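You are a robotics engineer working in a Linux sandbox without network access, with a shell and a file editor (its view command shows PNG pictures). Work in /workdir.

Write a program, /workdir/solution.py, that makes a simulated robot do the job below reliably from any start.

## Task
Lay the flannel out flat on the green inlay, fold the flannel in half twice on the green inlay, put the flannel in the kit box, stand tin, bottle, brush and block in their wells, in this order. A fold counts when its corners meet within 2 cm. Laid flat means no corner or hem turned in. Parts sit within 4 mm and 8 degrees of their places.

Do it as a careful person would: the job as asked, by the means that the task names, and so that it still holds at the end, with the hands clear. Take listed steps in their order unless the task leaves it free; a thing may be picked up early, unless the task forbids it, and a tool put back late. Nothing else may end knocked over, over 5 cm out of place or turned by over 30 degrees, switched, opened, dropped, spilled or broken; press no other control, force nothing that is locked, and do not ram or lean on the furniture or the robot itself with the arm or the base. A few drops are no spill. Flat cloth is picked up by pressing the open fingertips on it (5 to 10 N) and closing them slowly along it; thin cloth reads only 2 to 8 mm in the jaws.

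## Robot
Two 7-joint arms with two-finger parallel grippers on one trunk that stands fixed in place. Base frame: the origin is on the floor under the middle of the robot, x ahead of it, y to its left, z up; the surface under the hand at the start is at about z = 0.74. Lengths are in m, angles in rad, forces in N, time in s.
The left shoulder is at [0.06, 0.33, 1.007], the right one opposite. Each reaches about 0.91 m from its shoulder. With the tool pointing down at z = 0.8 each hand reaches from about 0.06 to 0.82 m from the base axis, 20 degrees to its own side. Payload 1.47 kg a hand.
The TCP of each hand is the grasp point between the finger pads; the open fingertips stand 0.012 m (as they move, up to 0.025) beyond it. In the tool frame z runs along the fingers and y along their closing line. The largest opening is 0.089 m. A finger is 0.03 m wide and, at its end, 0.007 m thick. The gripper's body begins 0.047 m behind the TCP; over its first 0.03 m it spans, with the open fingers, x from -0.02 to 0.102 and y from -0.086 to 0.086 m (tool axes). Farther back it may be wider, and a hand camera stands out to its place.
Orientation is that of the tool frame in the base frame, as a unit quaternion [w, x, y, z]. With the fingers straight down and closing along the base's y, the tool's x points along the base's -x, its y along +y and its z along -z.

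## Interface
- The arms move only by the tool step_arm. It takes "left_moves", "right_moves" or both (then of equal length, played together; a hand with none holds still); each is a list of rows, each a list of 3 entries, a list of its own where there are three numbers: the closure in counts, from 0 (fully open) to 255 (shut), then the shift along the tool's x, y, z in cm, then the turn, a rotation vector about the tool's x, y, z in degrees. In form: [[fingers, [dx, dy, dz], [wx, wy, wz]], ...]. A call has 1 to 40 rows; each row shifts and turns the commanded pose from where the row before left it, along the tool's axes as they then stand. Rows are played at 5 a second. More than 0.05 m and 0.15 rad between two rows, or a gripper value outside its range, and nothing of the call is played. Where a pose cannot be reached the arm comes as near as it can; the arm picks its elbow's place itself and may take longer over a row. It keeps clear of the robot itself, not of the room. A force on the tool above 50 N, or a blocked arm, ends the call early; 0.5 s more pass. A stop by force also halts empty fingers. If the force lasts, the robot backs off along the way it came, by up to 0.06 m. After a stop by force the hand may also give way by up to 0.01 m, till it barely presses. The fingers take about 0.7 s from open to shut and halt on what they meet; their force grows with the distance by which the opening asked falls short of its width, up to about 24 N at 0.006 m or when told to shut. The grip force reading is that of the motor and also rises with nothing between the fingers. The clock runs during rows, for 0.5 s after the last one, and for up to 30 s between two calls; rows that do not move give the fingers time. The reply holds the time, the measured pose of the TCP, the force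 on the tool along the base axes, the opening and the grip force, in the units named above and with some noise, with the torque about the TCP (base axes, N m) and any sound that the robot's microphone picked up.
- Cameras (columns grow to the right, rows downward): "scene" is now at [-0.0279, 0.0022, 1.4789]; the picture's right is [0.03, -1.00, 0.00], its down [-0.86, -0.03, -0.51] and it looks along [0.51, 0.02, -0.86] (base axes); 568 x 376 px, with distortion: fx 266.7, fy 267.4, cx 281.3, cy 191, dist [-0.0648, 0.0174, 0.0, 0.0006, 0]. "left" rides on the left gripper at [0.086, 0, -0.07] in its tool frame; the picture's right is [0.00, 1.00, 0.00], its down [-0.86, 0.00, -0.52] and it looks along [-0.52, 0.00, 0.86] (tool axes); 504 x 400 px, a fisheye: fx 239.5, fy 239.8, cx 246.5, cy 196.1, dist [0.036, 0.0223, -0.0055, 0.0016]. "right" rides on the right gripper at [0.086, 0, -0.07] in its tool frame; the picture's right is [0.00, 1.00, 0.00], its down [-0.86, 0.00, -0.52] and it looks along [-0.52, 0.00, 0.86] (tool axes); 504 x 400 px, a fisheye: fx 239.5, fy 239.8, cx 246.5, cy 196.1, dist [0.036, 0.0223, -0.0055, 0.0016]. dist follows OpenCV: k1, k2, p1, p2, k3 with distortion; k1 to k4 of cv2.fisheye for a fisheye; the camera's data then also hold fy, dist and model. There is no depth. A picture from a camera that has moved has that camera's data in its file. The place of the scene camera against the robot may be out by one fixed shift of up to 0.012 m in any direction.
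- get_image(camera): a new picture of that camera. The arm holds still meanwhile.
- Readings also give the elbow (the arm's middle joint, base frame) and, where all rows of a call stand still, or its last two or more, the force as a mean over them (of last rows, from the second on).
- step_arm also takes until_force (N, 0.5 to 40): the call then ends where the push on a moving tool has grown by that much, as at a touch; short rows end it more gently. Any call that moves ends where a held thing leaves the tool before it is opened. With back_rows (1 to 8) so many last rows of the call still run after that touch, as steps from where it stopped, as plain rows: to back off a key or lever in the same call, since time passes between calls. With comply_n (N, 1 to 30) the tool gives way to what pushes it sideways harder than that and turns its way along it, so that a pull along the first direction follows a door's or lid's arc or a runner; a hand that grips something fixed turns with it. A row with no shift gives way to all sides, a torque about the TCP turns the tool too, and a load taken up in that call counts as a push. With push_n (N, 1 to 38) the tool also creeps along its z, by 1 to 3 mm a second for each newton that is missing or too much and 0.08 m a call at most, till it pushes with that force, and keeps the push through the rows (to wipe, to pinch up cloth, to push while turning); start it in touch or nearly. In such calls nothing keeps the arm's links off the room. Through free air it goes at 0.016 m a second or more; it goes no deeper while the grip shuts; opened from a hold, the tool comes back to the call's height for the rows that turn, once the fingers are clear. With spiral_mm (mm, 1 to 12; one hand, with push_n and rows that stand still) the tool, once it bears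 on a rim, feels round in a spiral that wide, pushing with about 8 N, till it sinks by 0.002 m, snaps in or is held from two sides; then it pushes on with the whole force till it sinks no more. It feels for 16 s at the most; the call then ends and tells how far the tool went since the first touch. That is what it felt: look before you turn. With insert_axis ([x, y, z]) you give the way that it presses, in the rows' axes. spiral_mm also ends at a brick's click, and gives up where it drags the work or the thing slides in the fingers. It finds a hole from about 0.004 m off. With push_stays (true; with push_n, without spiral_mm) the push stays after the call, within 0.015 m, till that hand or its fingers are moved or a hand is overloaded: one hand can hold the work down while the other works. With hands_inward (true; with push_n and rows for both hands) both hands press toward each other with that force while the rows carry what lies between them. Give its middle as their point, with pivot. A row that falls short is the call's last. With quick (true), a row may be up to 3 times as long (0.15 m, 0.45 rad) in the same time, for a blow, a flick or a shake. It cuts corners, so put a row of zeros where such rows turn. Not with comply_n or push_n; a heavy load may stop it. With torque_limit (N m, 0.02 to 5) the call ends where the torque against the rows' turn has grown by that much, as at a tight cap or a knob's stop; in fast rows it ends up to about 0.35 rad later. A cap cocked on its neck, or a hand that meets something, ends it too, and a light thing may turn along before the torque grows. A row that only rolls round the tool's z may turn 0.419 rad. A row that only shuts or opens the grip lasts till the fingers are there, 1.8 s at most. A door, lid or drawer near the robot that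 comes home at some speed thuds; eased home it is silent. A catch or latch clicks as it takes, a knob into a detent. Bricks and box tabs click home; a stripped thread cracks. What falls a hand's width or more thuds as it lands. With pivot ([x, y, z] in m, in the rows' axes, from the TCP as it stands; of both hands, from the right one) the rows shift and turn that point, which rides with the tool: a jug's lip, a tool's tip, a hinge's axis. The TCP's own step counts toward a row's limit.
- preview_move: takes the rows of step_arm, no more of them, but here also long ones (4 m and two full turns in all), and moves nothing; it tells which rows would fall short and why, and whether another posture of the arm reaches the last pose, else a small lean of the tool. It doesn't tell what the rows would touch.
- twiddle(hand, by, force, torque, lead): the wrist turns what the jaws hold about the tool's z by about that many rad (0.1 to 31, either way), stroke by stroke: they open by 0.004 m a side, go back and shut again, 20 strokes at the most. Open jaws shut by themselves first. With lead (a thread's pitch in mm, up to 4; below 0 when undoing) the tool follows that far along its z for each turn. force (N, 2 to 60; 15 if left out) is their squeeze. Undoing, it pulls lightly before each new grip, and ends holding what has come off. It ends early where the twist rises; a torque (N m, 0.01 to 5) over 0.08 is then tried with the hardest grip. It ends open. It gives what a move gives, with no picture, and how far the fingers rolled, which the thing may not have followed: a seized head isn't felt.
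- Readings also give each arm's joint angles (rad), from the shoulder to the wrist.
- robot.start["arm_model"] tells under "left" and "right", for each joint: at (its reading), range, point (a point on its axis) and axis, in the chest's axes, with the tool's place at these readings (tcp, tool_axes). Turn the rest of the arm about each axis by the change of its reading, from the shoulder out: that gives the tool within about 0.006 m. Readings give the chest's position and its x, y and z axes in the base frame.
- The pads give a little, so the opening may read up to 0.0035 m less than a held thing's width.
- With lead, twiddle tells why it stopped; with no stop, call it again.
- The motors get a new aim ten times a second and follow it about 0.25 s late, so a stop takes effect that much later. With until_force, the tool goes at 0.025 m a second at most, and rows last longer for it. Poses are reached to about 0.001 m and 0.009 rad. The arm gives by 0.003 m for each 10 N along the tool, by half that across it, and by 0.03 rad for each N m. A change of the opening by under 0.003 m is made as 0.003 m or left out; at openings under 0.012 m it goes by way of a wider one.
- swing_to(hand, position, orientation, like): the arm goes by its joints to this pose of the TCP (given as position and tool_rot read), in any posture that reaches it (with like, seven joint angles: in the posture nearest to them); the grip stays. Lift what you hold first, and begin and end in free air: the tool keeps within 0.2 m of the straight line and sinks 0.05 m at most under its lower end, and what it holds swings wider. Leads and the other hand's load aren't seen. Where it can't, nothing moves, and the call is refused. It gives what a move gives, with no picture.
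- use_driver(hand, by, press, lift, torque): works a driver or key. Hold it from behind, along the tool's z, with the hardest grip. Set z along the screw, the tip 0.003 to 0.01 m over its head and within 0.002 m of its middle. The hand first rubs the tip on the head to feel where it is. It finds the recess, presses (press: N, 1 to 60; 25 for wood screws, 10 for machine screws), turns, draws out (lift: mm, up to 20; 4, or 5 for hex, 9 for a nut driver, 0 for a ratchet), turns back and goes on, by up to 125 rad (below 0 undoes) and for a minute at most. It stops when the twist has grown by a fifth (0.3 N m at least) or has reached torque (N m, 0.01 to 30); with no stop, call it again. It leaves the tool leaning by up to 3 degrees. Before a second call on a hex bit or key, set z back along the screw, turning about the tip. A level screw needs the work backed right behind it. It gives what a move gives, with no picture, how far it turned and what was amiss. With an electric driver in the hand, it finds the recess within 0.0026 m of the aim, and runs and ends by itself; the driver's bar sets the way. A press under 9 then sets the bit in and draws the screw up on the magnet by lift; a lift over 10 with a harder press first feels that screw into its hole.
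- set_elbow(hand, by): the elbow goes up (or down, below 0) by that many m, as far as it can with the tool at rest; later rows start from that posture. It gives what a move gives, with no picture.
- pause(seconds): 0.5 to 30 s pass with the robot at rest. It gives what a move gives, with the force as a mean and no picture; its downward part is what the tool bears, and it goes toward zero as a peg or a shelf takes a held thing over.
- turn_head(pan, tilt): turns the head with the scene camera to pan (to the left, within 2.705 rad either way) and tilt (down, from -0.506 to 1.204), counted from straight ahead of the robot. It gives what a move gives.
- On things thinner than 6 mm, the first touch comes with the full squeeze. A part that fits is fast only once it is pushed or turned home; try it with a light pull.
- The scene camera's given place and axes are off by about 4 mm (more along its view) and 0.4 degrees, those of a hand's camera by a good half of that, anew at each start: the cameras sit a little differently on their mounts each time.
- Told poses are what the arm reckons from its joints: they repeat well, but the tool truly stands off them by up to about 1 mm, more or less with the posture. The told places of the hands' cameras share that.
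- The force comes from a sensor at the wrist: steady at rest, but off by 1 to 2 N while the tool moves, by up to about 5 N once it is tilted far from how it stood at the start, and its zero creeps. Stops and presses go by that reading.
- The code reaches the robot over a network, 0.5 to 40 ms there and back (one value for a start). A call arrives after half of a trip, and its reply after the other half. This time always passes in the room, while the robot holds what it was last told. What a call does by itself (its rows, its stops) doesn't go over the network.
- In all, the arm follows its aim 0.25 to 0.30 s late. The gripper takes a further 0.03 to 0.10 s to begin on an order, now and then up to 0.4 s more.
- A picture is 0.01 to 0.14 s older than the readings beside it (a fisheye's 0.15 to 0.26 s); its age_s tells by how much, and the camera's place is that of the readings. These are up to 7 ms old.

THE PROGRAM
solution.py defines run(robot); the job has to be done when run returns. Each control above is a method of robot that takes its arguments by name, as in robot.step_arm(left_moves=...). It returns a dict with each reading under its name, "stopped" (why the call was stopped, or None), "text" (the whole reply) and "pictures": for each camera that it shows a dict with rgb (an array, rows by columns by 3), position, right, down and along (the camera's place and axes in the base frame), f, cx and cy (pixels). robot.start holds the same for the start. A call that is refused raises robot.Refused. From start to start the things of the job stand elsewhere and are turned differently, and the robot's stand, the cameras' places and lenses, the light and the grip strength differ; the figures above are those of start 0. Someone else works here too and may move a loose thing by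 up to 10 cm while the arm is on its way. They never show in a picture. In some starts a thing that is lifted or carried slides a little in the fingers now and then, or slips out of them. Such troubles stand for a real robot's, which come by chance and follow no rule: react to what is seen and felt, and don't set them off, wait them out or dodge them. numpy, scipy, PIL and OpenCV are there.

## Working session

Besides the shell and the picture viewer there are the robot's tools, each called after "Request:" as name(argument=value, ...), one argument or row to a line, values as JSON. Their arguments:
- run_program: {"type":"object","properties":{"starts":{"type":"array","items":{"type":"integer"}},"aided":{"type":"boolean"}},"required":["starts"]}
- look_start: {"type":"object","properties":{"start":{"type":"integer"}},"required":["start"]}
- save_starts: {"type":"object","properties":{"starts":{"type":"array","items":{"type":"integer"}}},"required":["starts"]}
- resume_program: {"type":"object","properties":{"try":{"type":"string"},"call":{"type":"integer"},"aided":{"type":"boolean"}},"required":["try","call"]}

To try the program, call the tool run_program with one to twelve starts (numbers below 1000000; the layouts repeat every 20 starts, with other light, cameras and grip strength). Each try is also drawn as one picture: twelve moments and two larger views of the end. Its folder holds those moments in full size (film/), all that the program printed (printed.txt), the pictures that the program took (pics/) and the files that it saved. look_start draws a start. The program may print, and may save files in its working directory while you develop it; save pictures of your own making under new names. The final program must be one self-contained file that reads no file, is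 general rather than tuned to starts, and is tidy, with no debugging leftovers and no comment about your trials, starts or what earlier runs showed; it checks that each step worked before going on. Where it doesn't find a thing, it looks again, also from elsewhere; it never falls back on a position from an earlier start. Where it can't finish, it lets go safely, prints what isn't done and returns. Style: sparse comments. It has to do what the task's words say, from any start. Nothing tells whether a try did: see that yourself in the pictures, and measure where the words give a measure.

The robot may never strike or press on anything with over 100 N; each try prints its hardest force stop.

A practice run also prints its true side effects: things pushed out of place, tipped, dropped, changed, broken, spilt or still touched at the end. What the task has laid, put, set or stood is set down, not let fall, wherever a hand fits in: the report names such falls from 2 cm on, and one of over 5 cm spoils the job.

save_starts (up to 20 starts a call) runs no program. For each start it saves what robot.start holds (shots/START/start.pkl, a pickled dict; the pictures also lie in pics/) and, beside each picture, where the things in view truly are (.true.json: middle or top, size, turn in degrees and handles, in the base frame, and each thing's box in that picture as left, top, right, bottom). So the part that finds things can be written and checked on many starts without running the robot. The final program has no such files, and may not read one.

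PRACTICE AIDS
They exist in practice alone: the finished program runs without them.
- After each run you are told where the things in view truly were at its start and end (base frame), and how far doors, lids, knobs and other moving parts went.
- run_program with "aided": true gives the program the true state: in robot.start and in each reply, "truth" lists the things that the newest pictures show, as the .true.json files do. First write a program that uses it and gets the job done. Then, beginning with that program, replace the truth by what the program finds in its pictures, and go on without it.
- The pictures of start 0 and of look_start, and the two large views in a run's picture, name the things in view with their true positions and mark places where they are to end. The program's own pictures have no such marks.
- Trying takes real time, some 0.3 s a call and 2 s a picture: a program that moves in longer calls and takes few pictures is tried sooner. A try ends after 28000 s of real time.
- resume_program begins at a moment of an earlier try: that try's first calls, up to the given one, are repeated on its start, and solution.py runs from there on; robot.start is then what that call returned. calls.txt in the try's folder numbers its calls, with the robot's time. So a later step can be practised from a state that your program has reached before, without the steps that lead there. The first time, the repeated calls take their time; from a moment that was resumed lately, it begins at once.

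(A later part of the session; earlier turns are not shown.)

View /tmp/a.png

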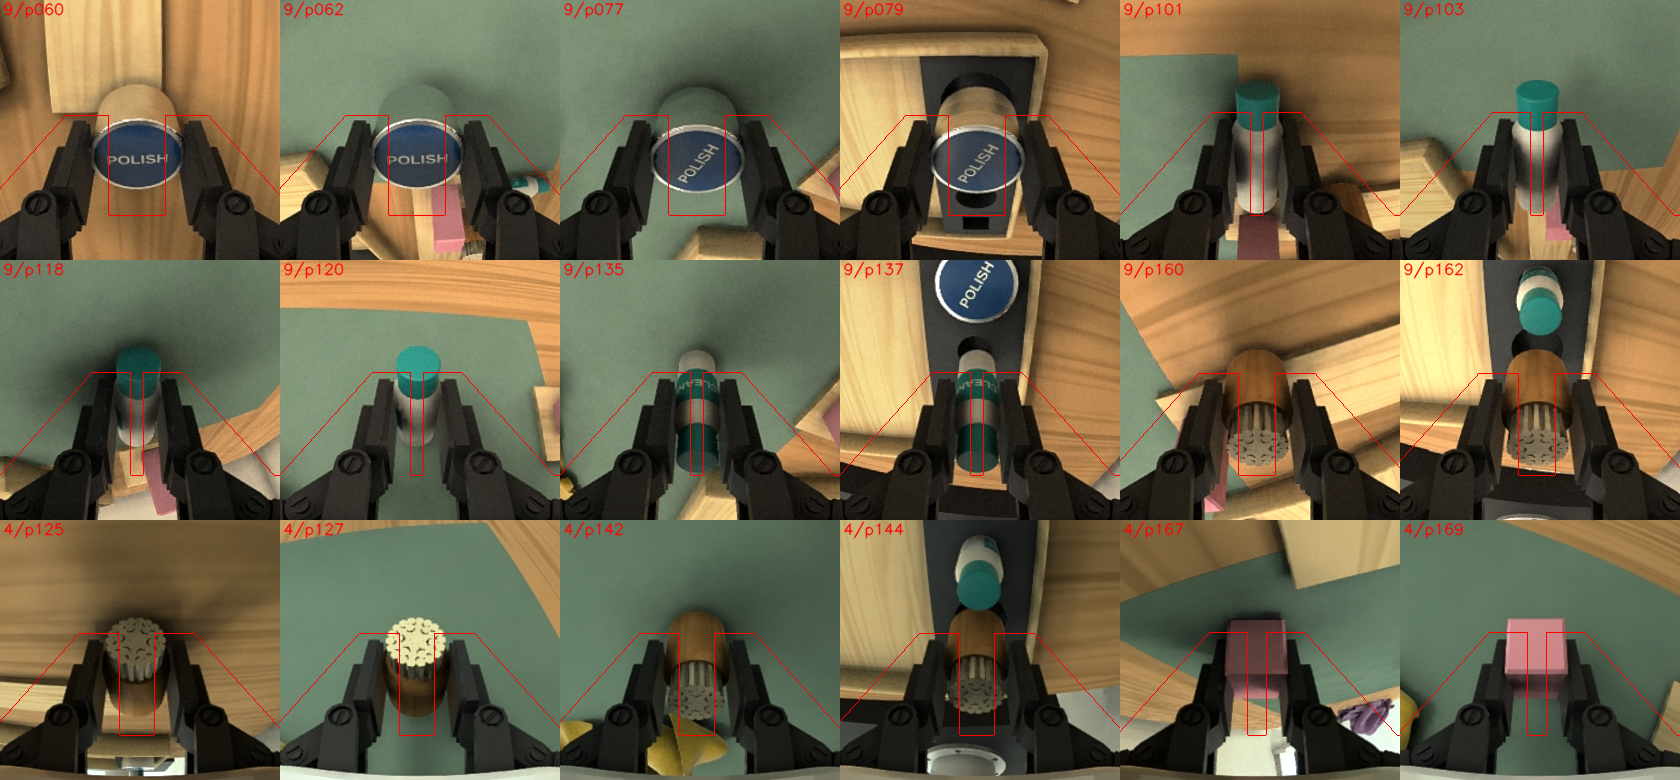

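```bash
cd /workdir && wc -l src/*.py dev/*.py && cat src/00_head.py src/10_cam.py src/20_kin.py
```

```text
    76 src/00_head.py
    67 src/10_cam.py
    50 src/20_kin.py
   210 src/30_rig.py
   201 src/40_table.py
    54 src/50_cloth.py
   110 src/60_box.py
   192 src/70_things.py
   118 src/72_scene.py
   243 src/75_stow.py
    93 dev/base.py
    54 dev/cam.py
    35 dev/dry.py
    11 dev/dryrun.py
    18 dev/e1.py
    16 dev/e10.py
    42 dev/e11.py
    46 dev/e12.py
    64 dev/e13.py
    75 dev/e14.py
    22 dev/e15.py
    14 dev/e16.py
    10 dev/e17.py
    30 dev/e2.py
    17 dev/e3.py
    54 dev/e4.py
    89 dev/e5.py
    39 dev/e6.py
    27 dev/e7.py
    23 dev/e8.py
    26 dev/e9.py
    25 dev/h2.py
    47 dev/harness.py
    45 dev/kin.py
    35 dev/off.py
    20 dev/p1.py
    30 dev/tools.py
  2328 total
import cv2
import numpy as np
from scipy import ndimage, optimize
from scipy.spatial.transform import Rotation

HANDS = ('left', 'right')
SIDES = {'left': 1, 'right': -1}
EYE = np.array([0.086, 0.0, -0.07])
UP = np.array([0.0, 0.0, 1.0])


class Trouble(Exception):
    """A step could not be done."""


class Unreachable(Trouble):
    """An arm can't take a pose."""


def unit(v):
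    v = np.asarray(v, float)
    return v / (np.linalg.norm(v) + 1e-12)


def norm(v):
    return float(np.linalg.norm(v))


def wrap(deg, period=360.0):
    return (deg + period / 2) % period - period / 2


def bearing(v):
    return float(np.degrees(np.arctan2(v[1], v[0])))


def toward(deg):
    return np.array([np.cos(np.radians(deg)), np.sin(np.radians(deg))])


def across(v):
    return np.array([-v[1], v[0]], float)


def at(xy, z):
    return np.array([xy[0], xy[1], z], float)


def ramp(x, zero, one):
    return np.clip((x - zero) / (one - zero), 0.0, 1.0)


def turn(rotvec):
    return cv2.Rodrigues(np.asarray(rotvec, float))[0]


def turn_of(R):
    return Rotation.from_matrix(R).as_rotvec()


def spin(deg):
    return turn(UP * np.radians(deg))


def aim(heading, lean=(0.0, 0.0)):
    """Tool axes with the camera side toward a heading and the fingers leaning off the plumb line (degrees)."""
    tilt = turn(np.radians([lean[1], -lean[0], 0.0]))
    return tilt @ spin(heading) @ np.diag([1.0, -1.0, -1.0])


def aim_of(R):
    z = R[:, 2]
    lean = unit(z[:2]) * np.degrees(np.arctan2(norm(z[:2]), -z[2]))
    return bearing(turn(np.radians([-lean[1], lean[0], 0.0])) @ R[:, 0]), lean


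class Cam:
    """A picture with its camera's place and lens."""

    def __init__(self, pic):
        self.rgb = np.ascontiguousarray(pic['rgb'])
        self.pos = np.array(pic['position'], float)
        axes = np.array([pic['right'], pic['down'], pic['along']], float).T
        u, _, vt = np.linalg.svd(axes)
        self.rot = u @ vt
        self.told = (self.pos, self.rot)
        self.f = np.array([pic['f'], pic.get('fy', pic['f'])], float)
        self.c = np.array([pic['cx'], pic['cy']], float)
        self.k = np.zeros(5)
        dist = np.array(pic.get('dist', []), float)
        self.k[:len(dist)] = dist
        self.fisheye = pic.get('model') == 'fisheye'
        self.h, self.w = self.rgb.shape[:2]

    def mounted(self, error):
        """Move the camera by its mount's error: a shift and a turn in the camera's own axes."""
        self.pos = self.told[0] + self.told[1] @ error[:3]
        self.rot = self.told[1] @ turn(error[3:])
        return self

    def sample(self, image, pts, fill=0.0):
        px = self.project(pts)
        return ndimage.map_coordinates(image.astype(np.float32), [px[..., 1], px[..., 0]], order=1, cval=fill)

    def project(self, pts):
        q = (np.asarray(pts, float) - self.pos) @ self.rot
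        k = self.k
        if self.fisheye:
            r = np.hypot(q[..., 0], q[..., 1]) + 1e-12
            t = np.minimum(np.arctan2(r, q[..., 2]), 1.6)
            t2 = t * t
            xy = q[..., :2] * (t * (1 + t2 * (k[0] + t2 * (k[1] + t2 * (k[2] + t2 * k[3])))) / r)[..., None]
        else:
            z = np.maximum(q[..., 2], 1e-3)
            x, y = q[..., 0] / z, q[..., 1] / z
            r2 = np.minimum(x * x + y * y, 4.0)
            s = 1 + r2 * (k[0] + r2 * (k[1] + r2 * k[4]))
            xy = np.stack([x * s + 2 * k[2] * x * y + k[3] * (r2 + 2 * x * x),
                           y * s + k[2] * (r2 + 2 * y * y) + 2 * k[3] * x * y], -1)
        return xy * self.f + self.c

    def rays(self, px):
        px = np.asarray(px, float)
        xy = (px - self.c) / self.f
        k = self.k
        if self.fisheye:
            rd = np.linalg.norm(xy, axis=-1) + 1e-12
            t = rd.copy()
            for _ in range(12):
                t2 = t * t
                t = rd / (1 + t2 * (k[0] + t2 * (k[1] + t2 * (k[2] + t2 * k[3]))))
            d = np.concatenate([xy * (np.sin(t) / rd)[..., None], np.cos(t)[..., None]], -1)
        else:
            u = cv2.undistortPoints(xy.reshape(-1, 1, 2), np.eye(3), k).reshape(xy.shape)
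            d = np.concatenate([u, np.ones_like(u[..., :1])], -1)
            d /= np.linalg.norm(d, axis=-1, keepdims=True)
        return d @ self.rot.T

    def on_plane(self, px, z):
        d = self.rays(px)
        return self.pos + d * ((z - self.pos[2]) / np.minimum(d[..., 2], -1e-3))[..., None]


class Chain:
    """Forward and inverse kinematics of one arm, in the base frame."""

    def __init__(self, model, chest, chest_axes):
        A = np.array(chest_axes, float).T
        self.at = np.array(model['at'], float)
        self.lo, self.hi = np.array(model['range'], float).T
        self.point = np.array(model['point'], float) @ A.T + chest
        self.axis = np.array(model['axis'], float) @ A.T
        self.axis /= np.linalg.norm(self.axis, axis=1)[:, None]
        self.tcp = A @ np.array(model['tcp'], float) + chest
        u, _, vt = np.linalg.svd(A @ np.array(model['tool_axes'], float).T)
        self.axes = u @ vt
        self.K = np.array([np.cross(np.eye(3), a) for a in self.axis])
        self.K2 = self.K @ self.K

    def frames(self, q):
        d = np.asarray(q) - self.at
        turns = np.eye(3) + np.sin(d)[:, None, None] * self.K + (1 - np.cos(d))[:, None, None] * self.K2
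        R, t = np.eye(3), np.zeros(3)
        points, axes = np.empty((7, 3)), np.empty((7, 3))
        for i in range(7):
            points[i], axes[i] = R @ self.point[i] + t, R @ self.axis[i]
            R = R @ turns[i]
            t = points[i] - R @ self.point[i]
        return R @ self.tcp + t, R @ self.axes, points, axes

    def allows(self, q, margin=0.04):
        return bool(np.all(q > self.lo + margin) and np.all(q < self.hi - margin) and q[3] > 0.55)

    def error(self, q, p, R):
        tcp, rot, points, axes = self.frames(q)
        J = np.vstack([np.cross(axes, tcp - points).T, axes.T])
        return np.concatenate([p - tcp, cv2.Rodrigues(R @ rot.T)[0].ravel()]), J

    def solve(self, p, R, q, lean=None, rounds=40):
        """Joint angles near q for a pose, with the third joint drawn to lean; None if out of reach."""
        q = np.array(q, float)
        for _ in range(rounds):
            e, J = self.error(q, p, R)
            if lean is not None:
                e = np.append(e, 0.1 * (lean - q[2]))
                J = np.vstack([J, 0.1 * np.eye(7)[2]])
            if np.abs(e).max() < 2e-4:
                return q
            step = J.T @ np.linalg.solve(J @ J.T + 1e-5 * np.eye(len(e)), e)
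            q += step * min(1, 0.4 / np.abs(step).max())
        return None
```

```bash
cd /workdir && cat src/30_rig.py
```

```text
OPENINGS = [0.0, 0.0056, 0.0121, 0.0187, 0.0328, 0.0468, 0.068, 0.0887]
COUNTS = [255, 240, 220, 200, 160, 120, 60, 0]


# Balls that wrap a gripper and its camera: x, y, z in the tool's axes, and radius.
HAND_BALLS = np.array([
    [0, 0.01, 0.005, 0.02], [0, -0.01, 0.005, 0.02], [0, 0.03, -0.055, 0.027], [0, -0.03, -0.055, 0.027],
    [0, 0.018, -0.1, 0.037], [0, -0.018, -0.1, 0.037], [0, 0, -0.16, 0.048], [0, 0, -0.205, 0.045],
    [0, 0, -0.255, 0.047], [-0.04, 0, -0.1, 0.026], [0.097, 0, -0.085, 0.023], [0.06, 0, -0.11, 0.016]])


def fingertip(opening):
    """How far the fingertips stand beyond the TCP."""
    return float(np.interp(opening, [0.03, 0.045, 0.06, 0.075, 0.0887], [0.025, 0.0235, 0.021, 0.0172, 0.012]))


def finger_balls(opening):
    """Small balls that wrap the two fingers, as in HAND_BALLS."""
    heights = np.linspace(fingertip(opening) - 0.0035, -0.03, 7)
    radii = 0.0035 + 0.14 * (heights[0] - heights)
    return np.array([(x * (0.015 - r), y * (opening / 2 + r), z, r)
                     for z, r in zip(heights, radii) for x in (-1, 0, 1) for y in (-1, 1)])


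def counts(width):
    return int(round(np.interp(width, OPENINGS, COUNTS)))


class Rig:
    """The two arms and the cameras, commanded in the base frame."""

    def __init__(self, robot):
        self.robot = robot
        self.now = robot.start
        chest = np.array(self.now['chest position'], float)
        self.chain = {h: Chain(self.now['arm_model'][h], chest, self.now['chest axes']) for h in HANDS}
        self.wall = -np.inf
        self.opening = {h: self.width(h) if self.width(h) > 0.009 else 0.0 for h in HANDS}

    def call(self, name, **args):
        reply = getattr(self.robot, name)(**args)
        if 'left_position' in reply:
            self.now = reply
        return reply

    def look(self, camera):
        return Cam(self.call('get_image', camera=camera)['pictures'][camera])

    def place(self, hand):
        return np.array(self.now[hand + '_position'], float)

    def axes(self, hand):
        w, x, y, z = self.now[hand + '_tool_rot']
        return Rotation.from_quat([x, y, z, w]).as_matrix()

    def joints(self, hand):
        return np.array(self.now[hand + '_joint angles'], float)

    def width(self, hand):
        return float(self.now[hand + '_gripper_width'])

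    def force(self, hand):
        return np.array(self.now.get(hand + '_mean force', self.now[hand + '_force']), float)

    def azimuth(self, hand, p):
        return bearing(p[:2] - self.chain[hand].point[0][:2])

    def posture(self, hand, p, R):
        """Joint angles for a pose with the elbow upright; None if out of reach."""
        chain = self.chain[hand]
        side = chain.axis[0][2]
        az = self.azimuth(hand, p - 0.15 * R[:, 2])
        roll = np.radians(wrap(aim_of(R)[0] - az))
        q = chain.solve(p, R, [side * np.radians(az), 0.2, 0, 1.9, 0, 1.0, -side * roll], lean=0.0)
        if q is None:
            return None
        q[[4, 6]] = wrap(q[[4, 6]], 2 * np.pi)
        return q if chain.allows(q) else None

    def comfortable(self, hand, p, R):
        q = self.posture(hand, p, R)
        return q is not None and 0.75 < q[3] < 2.97 and self.chain[hand].frames(q)[2][3][1] > self.wall + 0.135

    def reach(self, hand, place, heading, lean=(0.0, 0.0), along=None):
        """The pose place(axes) with no more added lean (outward, or only along a line) than the arm needs."""
        out = toward(self.azimuth(hand, place(aim(heading, lean))))
        if along is not None:
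            out = along * np.sign(along @ out)
        for more in sorted(range(-30, 46, 3), key=abs):
            R = aim(heading, lean + more * out)
            if self.comfortable(hand, place(R), R):
                return place(R), R
        raise Unreachable

    def swing(self, hand, p, R):
        q = self.posture(hand, p, R)
        if q is None:
            return False
        x, y, z, w = Rotation.from_matrix(R).as_quat()
        try:
            reply = self.call('swing_to', hand=hand, position=[float(v) for v in p],
                              orientation=[w, x, y, z], like=q.tolist())
        except self.robot.Refused:
            return False
        return not reply['stopped']

    def balls(self, hand, q, opening):
        tcp, R, points, axes = self.chain[hand].frames(q)
        local = HAND_BALLS[:, :3].copy()
        local[:4, 1] += np.sign(local[:4, 1]) * opening * np.array([0.45, 0.45, 0.35, 0.35])
        elbow, wrist = points[3], points[5]
        bend = wrist + axes[4] * (axes[4] @ (elbow - wrist))
        fore, yoke = bend - wrist, wrist - 0.055 * axes[5]
        limb = [wrist, yoke, yoke + 0.2 * fore, wrist + 0.45 * fore, wrist + 0.7 * fore, bend, elbow]
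        return np.vstack([tcp + local @ R.T, limb]), np.r_[HAND_BALLS[:, 3], 0.05, 0.047, 0.042, 0.058, 0.058, 0.07, 0.11]

    def room(self, q, opening):
        """The least gap between the two arms, or from an arm to the wall."""
        (a, ra), (b, rb) = (self.balls(h, q[h], opening[h]) for h in HANDS)
        between = np.min(np.linalg.norm(a[:, None] - b, axis=-1) - ra[:, None] - rb)
        return min(between, np.min(b[:, 1] - rb) - self.wall)

    def rehearse(self, poses, q=None, clearance=None):
        """Follow poses in thought as the arm would; gives the least gap (-1 if it can't) and the last joints."""
        q = dict(q or {h: self.joints(h) for h in HANDS})
        opening, gap = dict(self.opening), np.inf
        for stage in zip(*poses.values()):
            for hand, (p, R, width) in zip(poses, stage):
                q[hand], opening[hand] = self.chain[hand].solve(p, R, q[hand], rounds=10), width
                if q[hand] is None or not self.chain[hand].allows(q[hand]):
                    return -1.0, None
                if clearance:
                    gap = min(gap, clearance(hand, q[hand], width))
            gap = min(gap, self.room(q, opening))
            if gap < -0.01:
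                return gap, None
        return gap, q

    def route(self, ways, step=0.045, rate=0.12, start=None):
        """Rows' poses through each hand's waypoints (place, axes[, opening]); None keeps the value."""
        state = dict(start or {h: (self.place(h), self.axes(h), self.opening[h]) for h in ways})
        poses = {h: [] for h in ways}
        for stage in zip(*ways.values()):
            legs, rows = {}, 1
            for hand, point in zip(ways, stage):
                p0, R0, w0 = state[hand]
                p1, R1, w1 = [old if new is None else new for new, old in zip((*point, None), state[hand])]
                (h0, l0), (h1, l1) = aim_of(R0), aim_of(R1)
                a0, a1 = self.azimuth(hand, p0), self.azimuth(hand, p1)
                twist = wrap(h1 - h0)
                if max(norm(l0), norm(l1)) < 40 and abs(twist) > 12:
                    twist = a1 + wrap(h1 - a1) - a0 - wrap(h0 - a0)  # never through the wrist's end stop
                swept = np.radians(np.hypot(twist, norm(l1 - l0)))
                rows = max(rows, int(np.ceil(norm(p1 - p0) / step)), int(np.ceil(swept / rate)))
                legs[hand] = (p0, p1 - p0, h0, twist, l0, l1 - l0, w0, w1 - w0)
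                state[hand] = (np.asarray(p1, float), R1, w1)
            for hand, (p0, dp, h0, dh, l0, dl, w0, dw) in legs.items():
                poses[hand] += [(p0 + u * dp, aim(h0 + u * dh, l0 + u * dl), w0 + u * dw)
                                for u in np.arange(1, rows + 1) / rows]
        return poses

    def play(self, poses, **options):
        rows = {}
        for hand, path in poses.items():
            p, R = self.place(hand), self.axes(hand)
            rows[hand] = []
            for q, S, width in path:
                rows[hand].append([counts(width), np.round(R.T @ (q - p) * 100, 4).tolist(),
                                   np.round(np.degrees(turn_of(R.T @ S)), 4).tolist()])
                p, R = q, S
        for i in range(0, max(map(len, rows.values())), 40):
            reply = self.call('step_arm', **{h + '_moves': r[i:i + 40] for h, r in rows.items()}, **options)
            for hand, path in poses.items():
                self.opening[hand] = path[min(i + 39, len(path) - 1)][2]
            if reply['stopped']:
                return reply['stopped']
        return None

    def move(self, ways, step=0.045, rate=0.12, rest=0, **options):
        poses = self.route(ways, step, rate)
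        return self.play({h: path + path[-1:] * rest for h, path in poses.items()}, **options)

    def fly(self, ways):
        """Free moves of empty hands: along the waypoints if the arms can, else by the joints to the last one."""
        poses = self.route(ways, 0.09, 0.26)
        gap, q = self.rehearse(poses)
        if gap > 0.004 and all(abs(q[h][2]) < 0.7 for h in ways):
            self.play({h: path + path[-1:] * 2 for h, path in poses.items()}, quick=True)
        if not self.arrived(poses):
            for hand in list(ways) * 2:
                if not self.arrived({hand: poses[hand]}):
                    self.swing(hand, *poses[hand][-1][:2])
            widths = {h: path[-1][2] for h, path in poses.items() if counts(path[-1][2]) != counts(self.opening[h])}
            if widths:
                self.grip(widths)
        return self.arrived(poses)

    def arrived(self, poses, slack=0.012):
        return all(norm(self.place(h) - path[-1][0]) < slack and norm(turn_of(self.axes(h).T @ path[-1][1])) < 0.06
                   for h, path in poses.items())

    def grip(self, widths, rows=1, rest=0, **options):
        moves = {}
        for hand, width in widths.items():
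            way = list(np.linspace(self.opening[hand], width, rows + 1)[1:]) + [width] * rest
            moves[hand + '_moves'] = [[counts(w), [0, 0, 0], [0, 0, 0]] for w in way]
            self.opening[hand] = width
        return self.call('step_arm', **moves, **options)['stopped']
```

```bash
cd /workdir && cat src/40_table.py
```

```text
class Grid:
    """A plan view of the table: cell (i, j) lies at origin + cell * (i, j)."""

    def __init__(self, low, high, cell):
        self.origin, self.cell = np.array(low[:2], float), cell
        self.shape = tuple(np.ceil((np.array(high[:2]) - self.origin) / cell).astype(int))
        self.xy = self.world(np.stack(np.indices(self.shape), -1))

    def world(self, ij):
        return self.origin + self.cell * np.asarray(ij, float)

    def index(self, xy):
        return (np.asarray(xy)[..., :2] - self.origin) / self.cell

    def warp(self, cam, image, z, fill=0.0):
        px = cam.project(np.dstack([self.xy, np.full(self.shape, z)])).astype(np.float32)
        return cv2.remap(image.astype(np.float32), px[..., 0], px[..., 1], cv2.INTER_LINEAR,
                         borderMode=cv2.BORDER_CONSTANT, borderValue=(fill,) * 4)

    def read(self, plan, xy):
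        ij = self.index(xy)
        return ndimage.map_coordinates(plan.astype(np.float32), np.moveaxis(ij, -1, 0), order=1)

    def outline(self, mask):
        found, _ = cv2.findContours(mask.astype(np.uint8), cv2.RETR_EXTERNAL, cv2.CHAIN_APPROX_NONE)
        return self.world(max(found, key=cv2.contourArea)[:, 0, ::-1])


def disc(radius):
    r = int(np.ceil(radius))
    return (np.hypot(*np.mgrid[-r:r + 1, -r:r + 1]) <= radius + 0.01).astype(np.uint8)


def grow(mask, radius):
    return cv2.dilate(mask.astype(np.uint8), disc(radius)) > 0


def shrink(mask, radius):
    return cv2.erode(mask.astype(np.uint8), disc(radius)) > 0


def largest(mask):
    labels, n = ndimage.label(mask)
    if n == 0:
        return mask
    return labels == 1 + np.argmax(np.bincount(labels.ravel())[1:])


def tints(cam, balance=(0.0, 0.0), blur=0.7):
    """Per pixel: log red/green and log blue/green less a camera's cast, and the brightness."""
    rgb = cv2.GaussianBlur(cam.rgb.astype(np.float32), (0, 0), blur)
    logs = np.log(rgb + 4)
    return logs[..., 0] - logs[..., 1] - balance[0], logs[..., 2] - logs[..., 1] - balance[1], rgb.max(-1)


def own_gripper(cam, opening):
    """The pixels of a hand camera that its gripper or the lens' rim may cover."""
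    rows, cols = np.indices((cam.h, cam.w))
    hidden = np.hypot(cols - cam.c[0], rows - cam.c[1]) > 1.1 * cam.f[0]
    if not cam.fisheye:
        return np.zeros_like(hidden)
    half = 0.5 * opening / 0.0887
    side = np.abs(cols - cam.c[0])
    below = rows - cam.c[1]
    finger = (below > 12 + 25 * half) & (side > 165 * half - 14) & (side < 185 * half + 26 + 0.9 * (below - 20))
    return hidden | finger | (below > 118)


class Table:
    """The table top with the green inlay, and each camera's colour cast measured on the inlay."""

    def __init__(self, rig):
        self.rig = rig
        self.z = 0.74
        self.balance = {}
        self.mount = {}

    def weigh(self, cam, camera):
        red, blue, value = tints(cam, blur=2.0)
        usable = (value > 50) & ~cam.hidden
        if camera in HANDS:
            xy = cam.on_plane(np.moveaxis(np.indices((cam.h, cam.w))[::-1], 0, -1), self.z)[..., :2]
            usable &= np.all((xy > self.low) & (xy < self.high), -1)
        if usable.sum() > 3000:
            green = largest(usable & (red < np.percentile(red[usable], 2) + 0.06))
            self.balance[camera] = (float(np.median(red[green])), float(np.median(blue[green])))

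    def read(self, cam, camera):
        cam.mounted(self.mount.get(camera, np.zeros(6)))
        cam.hidden = own_gripper(cam, self.rig.width(camera) if camera in HANDS else 0.0)
        if camera not in self.balance:
            self.weigh(cam, camera)
        cam.cast = self.balance.get(camera, self.balance['scene'])
        cam.red, cam.blue, cam.value = tints(cam, cam.cast)
        wood = np.hypot(cam.red - 0.45, cam.blue + 0.29) < 0.06
        green = (np.hypot(cam.red, cam.blue) < 0.06) & ~cam.hidden
        cam.level = cam.value / np.median(np.r_[cam.value[wood], 1.25 * cam.value[green], 160.0])
        return cam

    def look(self, camera):
        return self.read(self.rig.look(camera), camera)

    def vantage(self, hand, xy, height, heading, lean=13.0):
        """The pose that puts a hand's camera at a height over a place."""
        eye = at(xy + 0.1 * height * toward(heading), self.z + height)
        return self.rig.reach(hand, lambda R: eye - R @ EYE, heading, lean * toward(heading))

    def parking(self, hand):
        side = SIDES[hand]
        p = at((max(self.mid[0] - 0.1, 0.4), self.mid[1] + side * 0.31), self.z + 0.25)
        return self.rig.reach(hand, lambda R: p, side * 30.0)

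    def park(self, *hands):
        return self.rig.fly({h: [(*self.parking(h), 0.04)] for h in hands or HANDS})

    def view(self, hand, xy, height, heading, lean=13.0, opening=0.0887):
        """A picture of a place from a hand's camera, or None if the hand can't get there."""
        try:
            pose = self.vantage(hand, xy, height, heading, lean)
        except Unreachable:
            return None
        return self.look(hand) if self.rig.fly({hand: [(*pose, opening)]}) else None

    def survey(self, cam):
        """Find the inlay and the table's right end, where the wall stands, in a scene picture."""
        grid = Grid((0.1, -1.0), (1.2, 0.8), 0.004)
        green = grid.warp(cam, (np.abs(cam.red) < 0.09) & (np.abs(cam.blue) < 0.1) & (cam.value > 40), self.z) > 0.5
        green = largest(grow(shrink(green, 2), 2))
        if green.sum() * grid.cell ** 2 < 0.08:
            return False
        points = grid.xy[green]
        low, high = points.min(0), points.max(0)
        if np.any(high - low < 0.42) or np.any(high - low > 0.56):
            return False
        self.low, self.high, self.mid = low, high, (low + high) / 2
        wood = grid.warp(cam, (cam.red > 0.33) & (cam.blue < -0.18), self.z) > 0.5
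        wood = shrink(wood, 2) & (np.abs(grid.xy[..., 0] - self.mid[0]) < 0.26)
        self.rig.wall = float(np.percentile(grid.xy[wood][:, 1], 0.2)) - 0.02
        self.grid = Grid(self.low - (0.06, 0.10), self.high + (0.12, 0.22), 0.002)
        return True

    def border(self, cam):
        """Pixels on the inlay's border, and the side that each lies on: near, right, far, left."""
        offsets = np.arange(-0.035, 0.0351, 0.0005)
        rgb = (cam.rgb / 255.0) ** 2.2
        warmth = rgb[..., 0] - rgb[..., 1] * np.exp(2.2 * cam.cast[0])
        pixels, sides = [], []
        for side in range(4):
            axis, out = side % 2, np.eye(3)[side % 2] * (1 if side > 1 else -1)
            run = np.arange(self.low[1 - axis] + 0.03, self.high[1 - axis] - 0.03, 0.006)
            spots = np.full((len(run), 3), self.z)
            spots[:, axis], spots[:, 1 - axis] = (self.high if side > 1 else self.low)[axis], run
            lines = spots[:, None] + offsets[:, None] * out
            red, warm, hidden = cam.sample(cam.red, lines), cam.sample(warmth, lines), cam.sample(cam.hidden, lines, 1.0)
            for line, tint, level, unseen in zip(lines, red, warm, hidden):
                i = int(np.argmax(tint > 0.22))
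                if not 14 <= i < len(offsets) - 16 or unseen[i - 14:i + 16].any():
                    continue
                if np.abs(tint[i - 14:i - 8]).max() < 0.1 and tint[i + 8:i + 16].min() > 0.34:
                    low, high = level[i - 12:i - 8].mean(), level[i + 8:i + 12].mean()
                    share = np.clip((level[i - 8:i + 9] - low) / (high - low), -0.1, 1.1)
                    pixels.append(cam.project(line[i + 8] - out * 0.0005 * (share.sum() - 0.5)))
                    sides.append(side)
        return np.reshape(pixels, (-1, 2)), np.array(sides, int)

    def fit_mounts(self, cams):
        """The hand cameras' mount errors under which the inlay's border is one rectangle in all pictures."""
        seen = [(HANDS.index(hand), cam, *self.border(cam)) for hand, cam in cams]
        seen = [(k, cam, cam.rays(px) @ cam.rot, sides) for k, cam, px, sides in seen if len(sides) > 10]
        scale = np.r_[[0.002] * 3, [0.004] * 3]
        rough = np.r_[self.low - self.mid, self.high - self.mid, 0.0]

        def misfit(v):
            parts = [v[:12], (v[12:] - rough) / 0.02]
            for k, cam, rays, sides in seen:
                cam.mounted(v[6 * k:6 * k + 6] * scale)
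                d = rays @ cam.rot.T
                distance = (self.z - cam.pos[2]) / d[:, 2]
                xy = ((cam.pos + d * distance[:, None])[:, :2] - self.mid) @ turn(UP * v[16])[:2, :2]
                off = xy[np.arange(len(sides)), sides % 2] - v[12:16][sides]
                parts.append(off * -d[:, 2] / (0.002 * distance + 0.0004))
            return np.concatenate(parts)

        best = optimize.least_squares(misfit, np.r_[np.zeros(12), rough], loss='soft_l1').x
        self.mount.update(left=best[:6] * scale, right=best[6:12] * scale)
        self.low, self.high = self.mid + best[12:14], self.mid + best[14:16]
        self.mid = (self.low + self.high) / 2

    def calibrate(self):
        cams = []
        self.park()
        for hand in HANDS:
            middle, corner = self.mid + (-0.05, SIDES[hand] * 0.06), self.mid + (-0.2, SIDES[hand] * 0.19)
            az = self.rig.azimuth(hand, corner)
            views = [(middle, 0.42, 0), (middle, 0.42, -90), *[(corner, 0.23, az + a) for a in (-140, -50, 45, 135)],
                     (middle, 0.42, 90)]
            cams += [(hand, cam) for cam in (self.view(hand, *view) for view in views) if cam]
            self.park(hand)
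        self.fit_mounts(cams)
```

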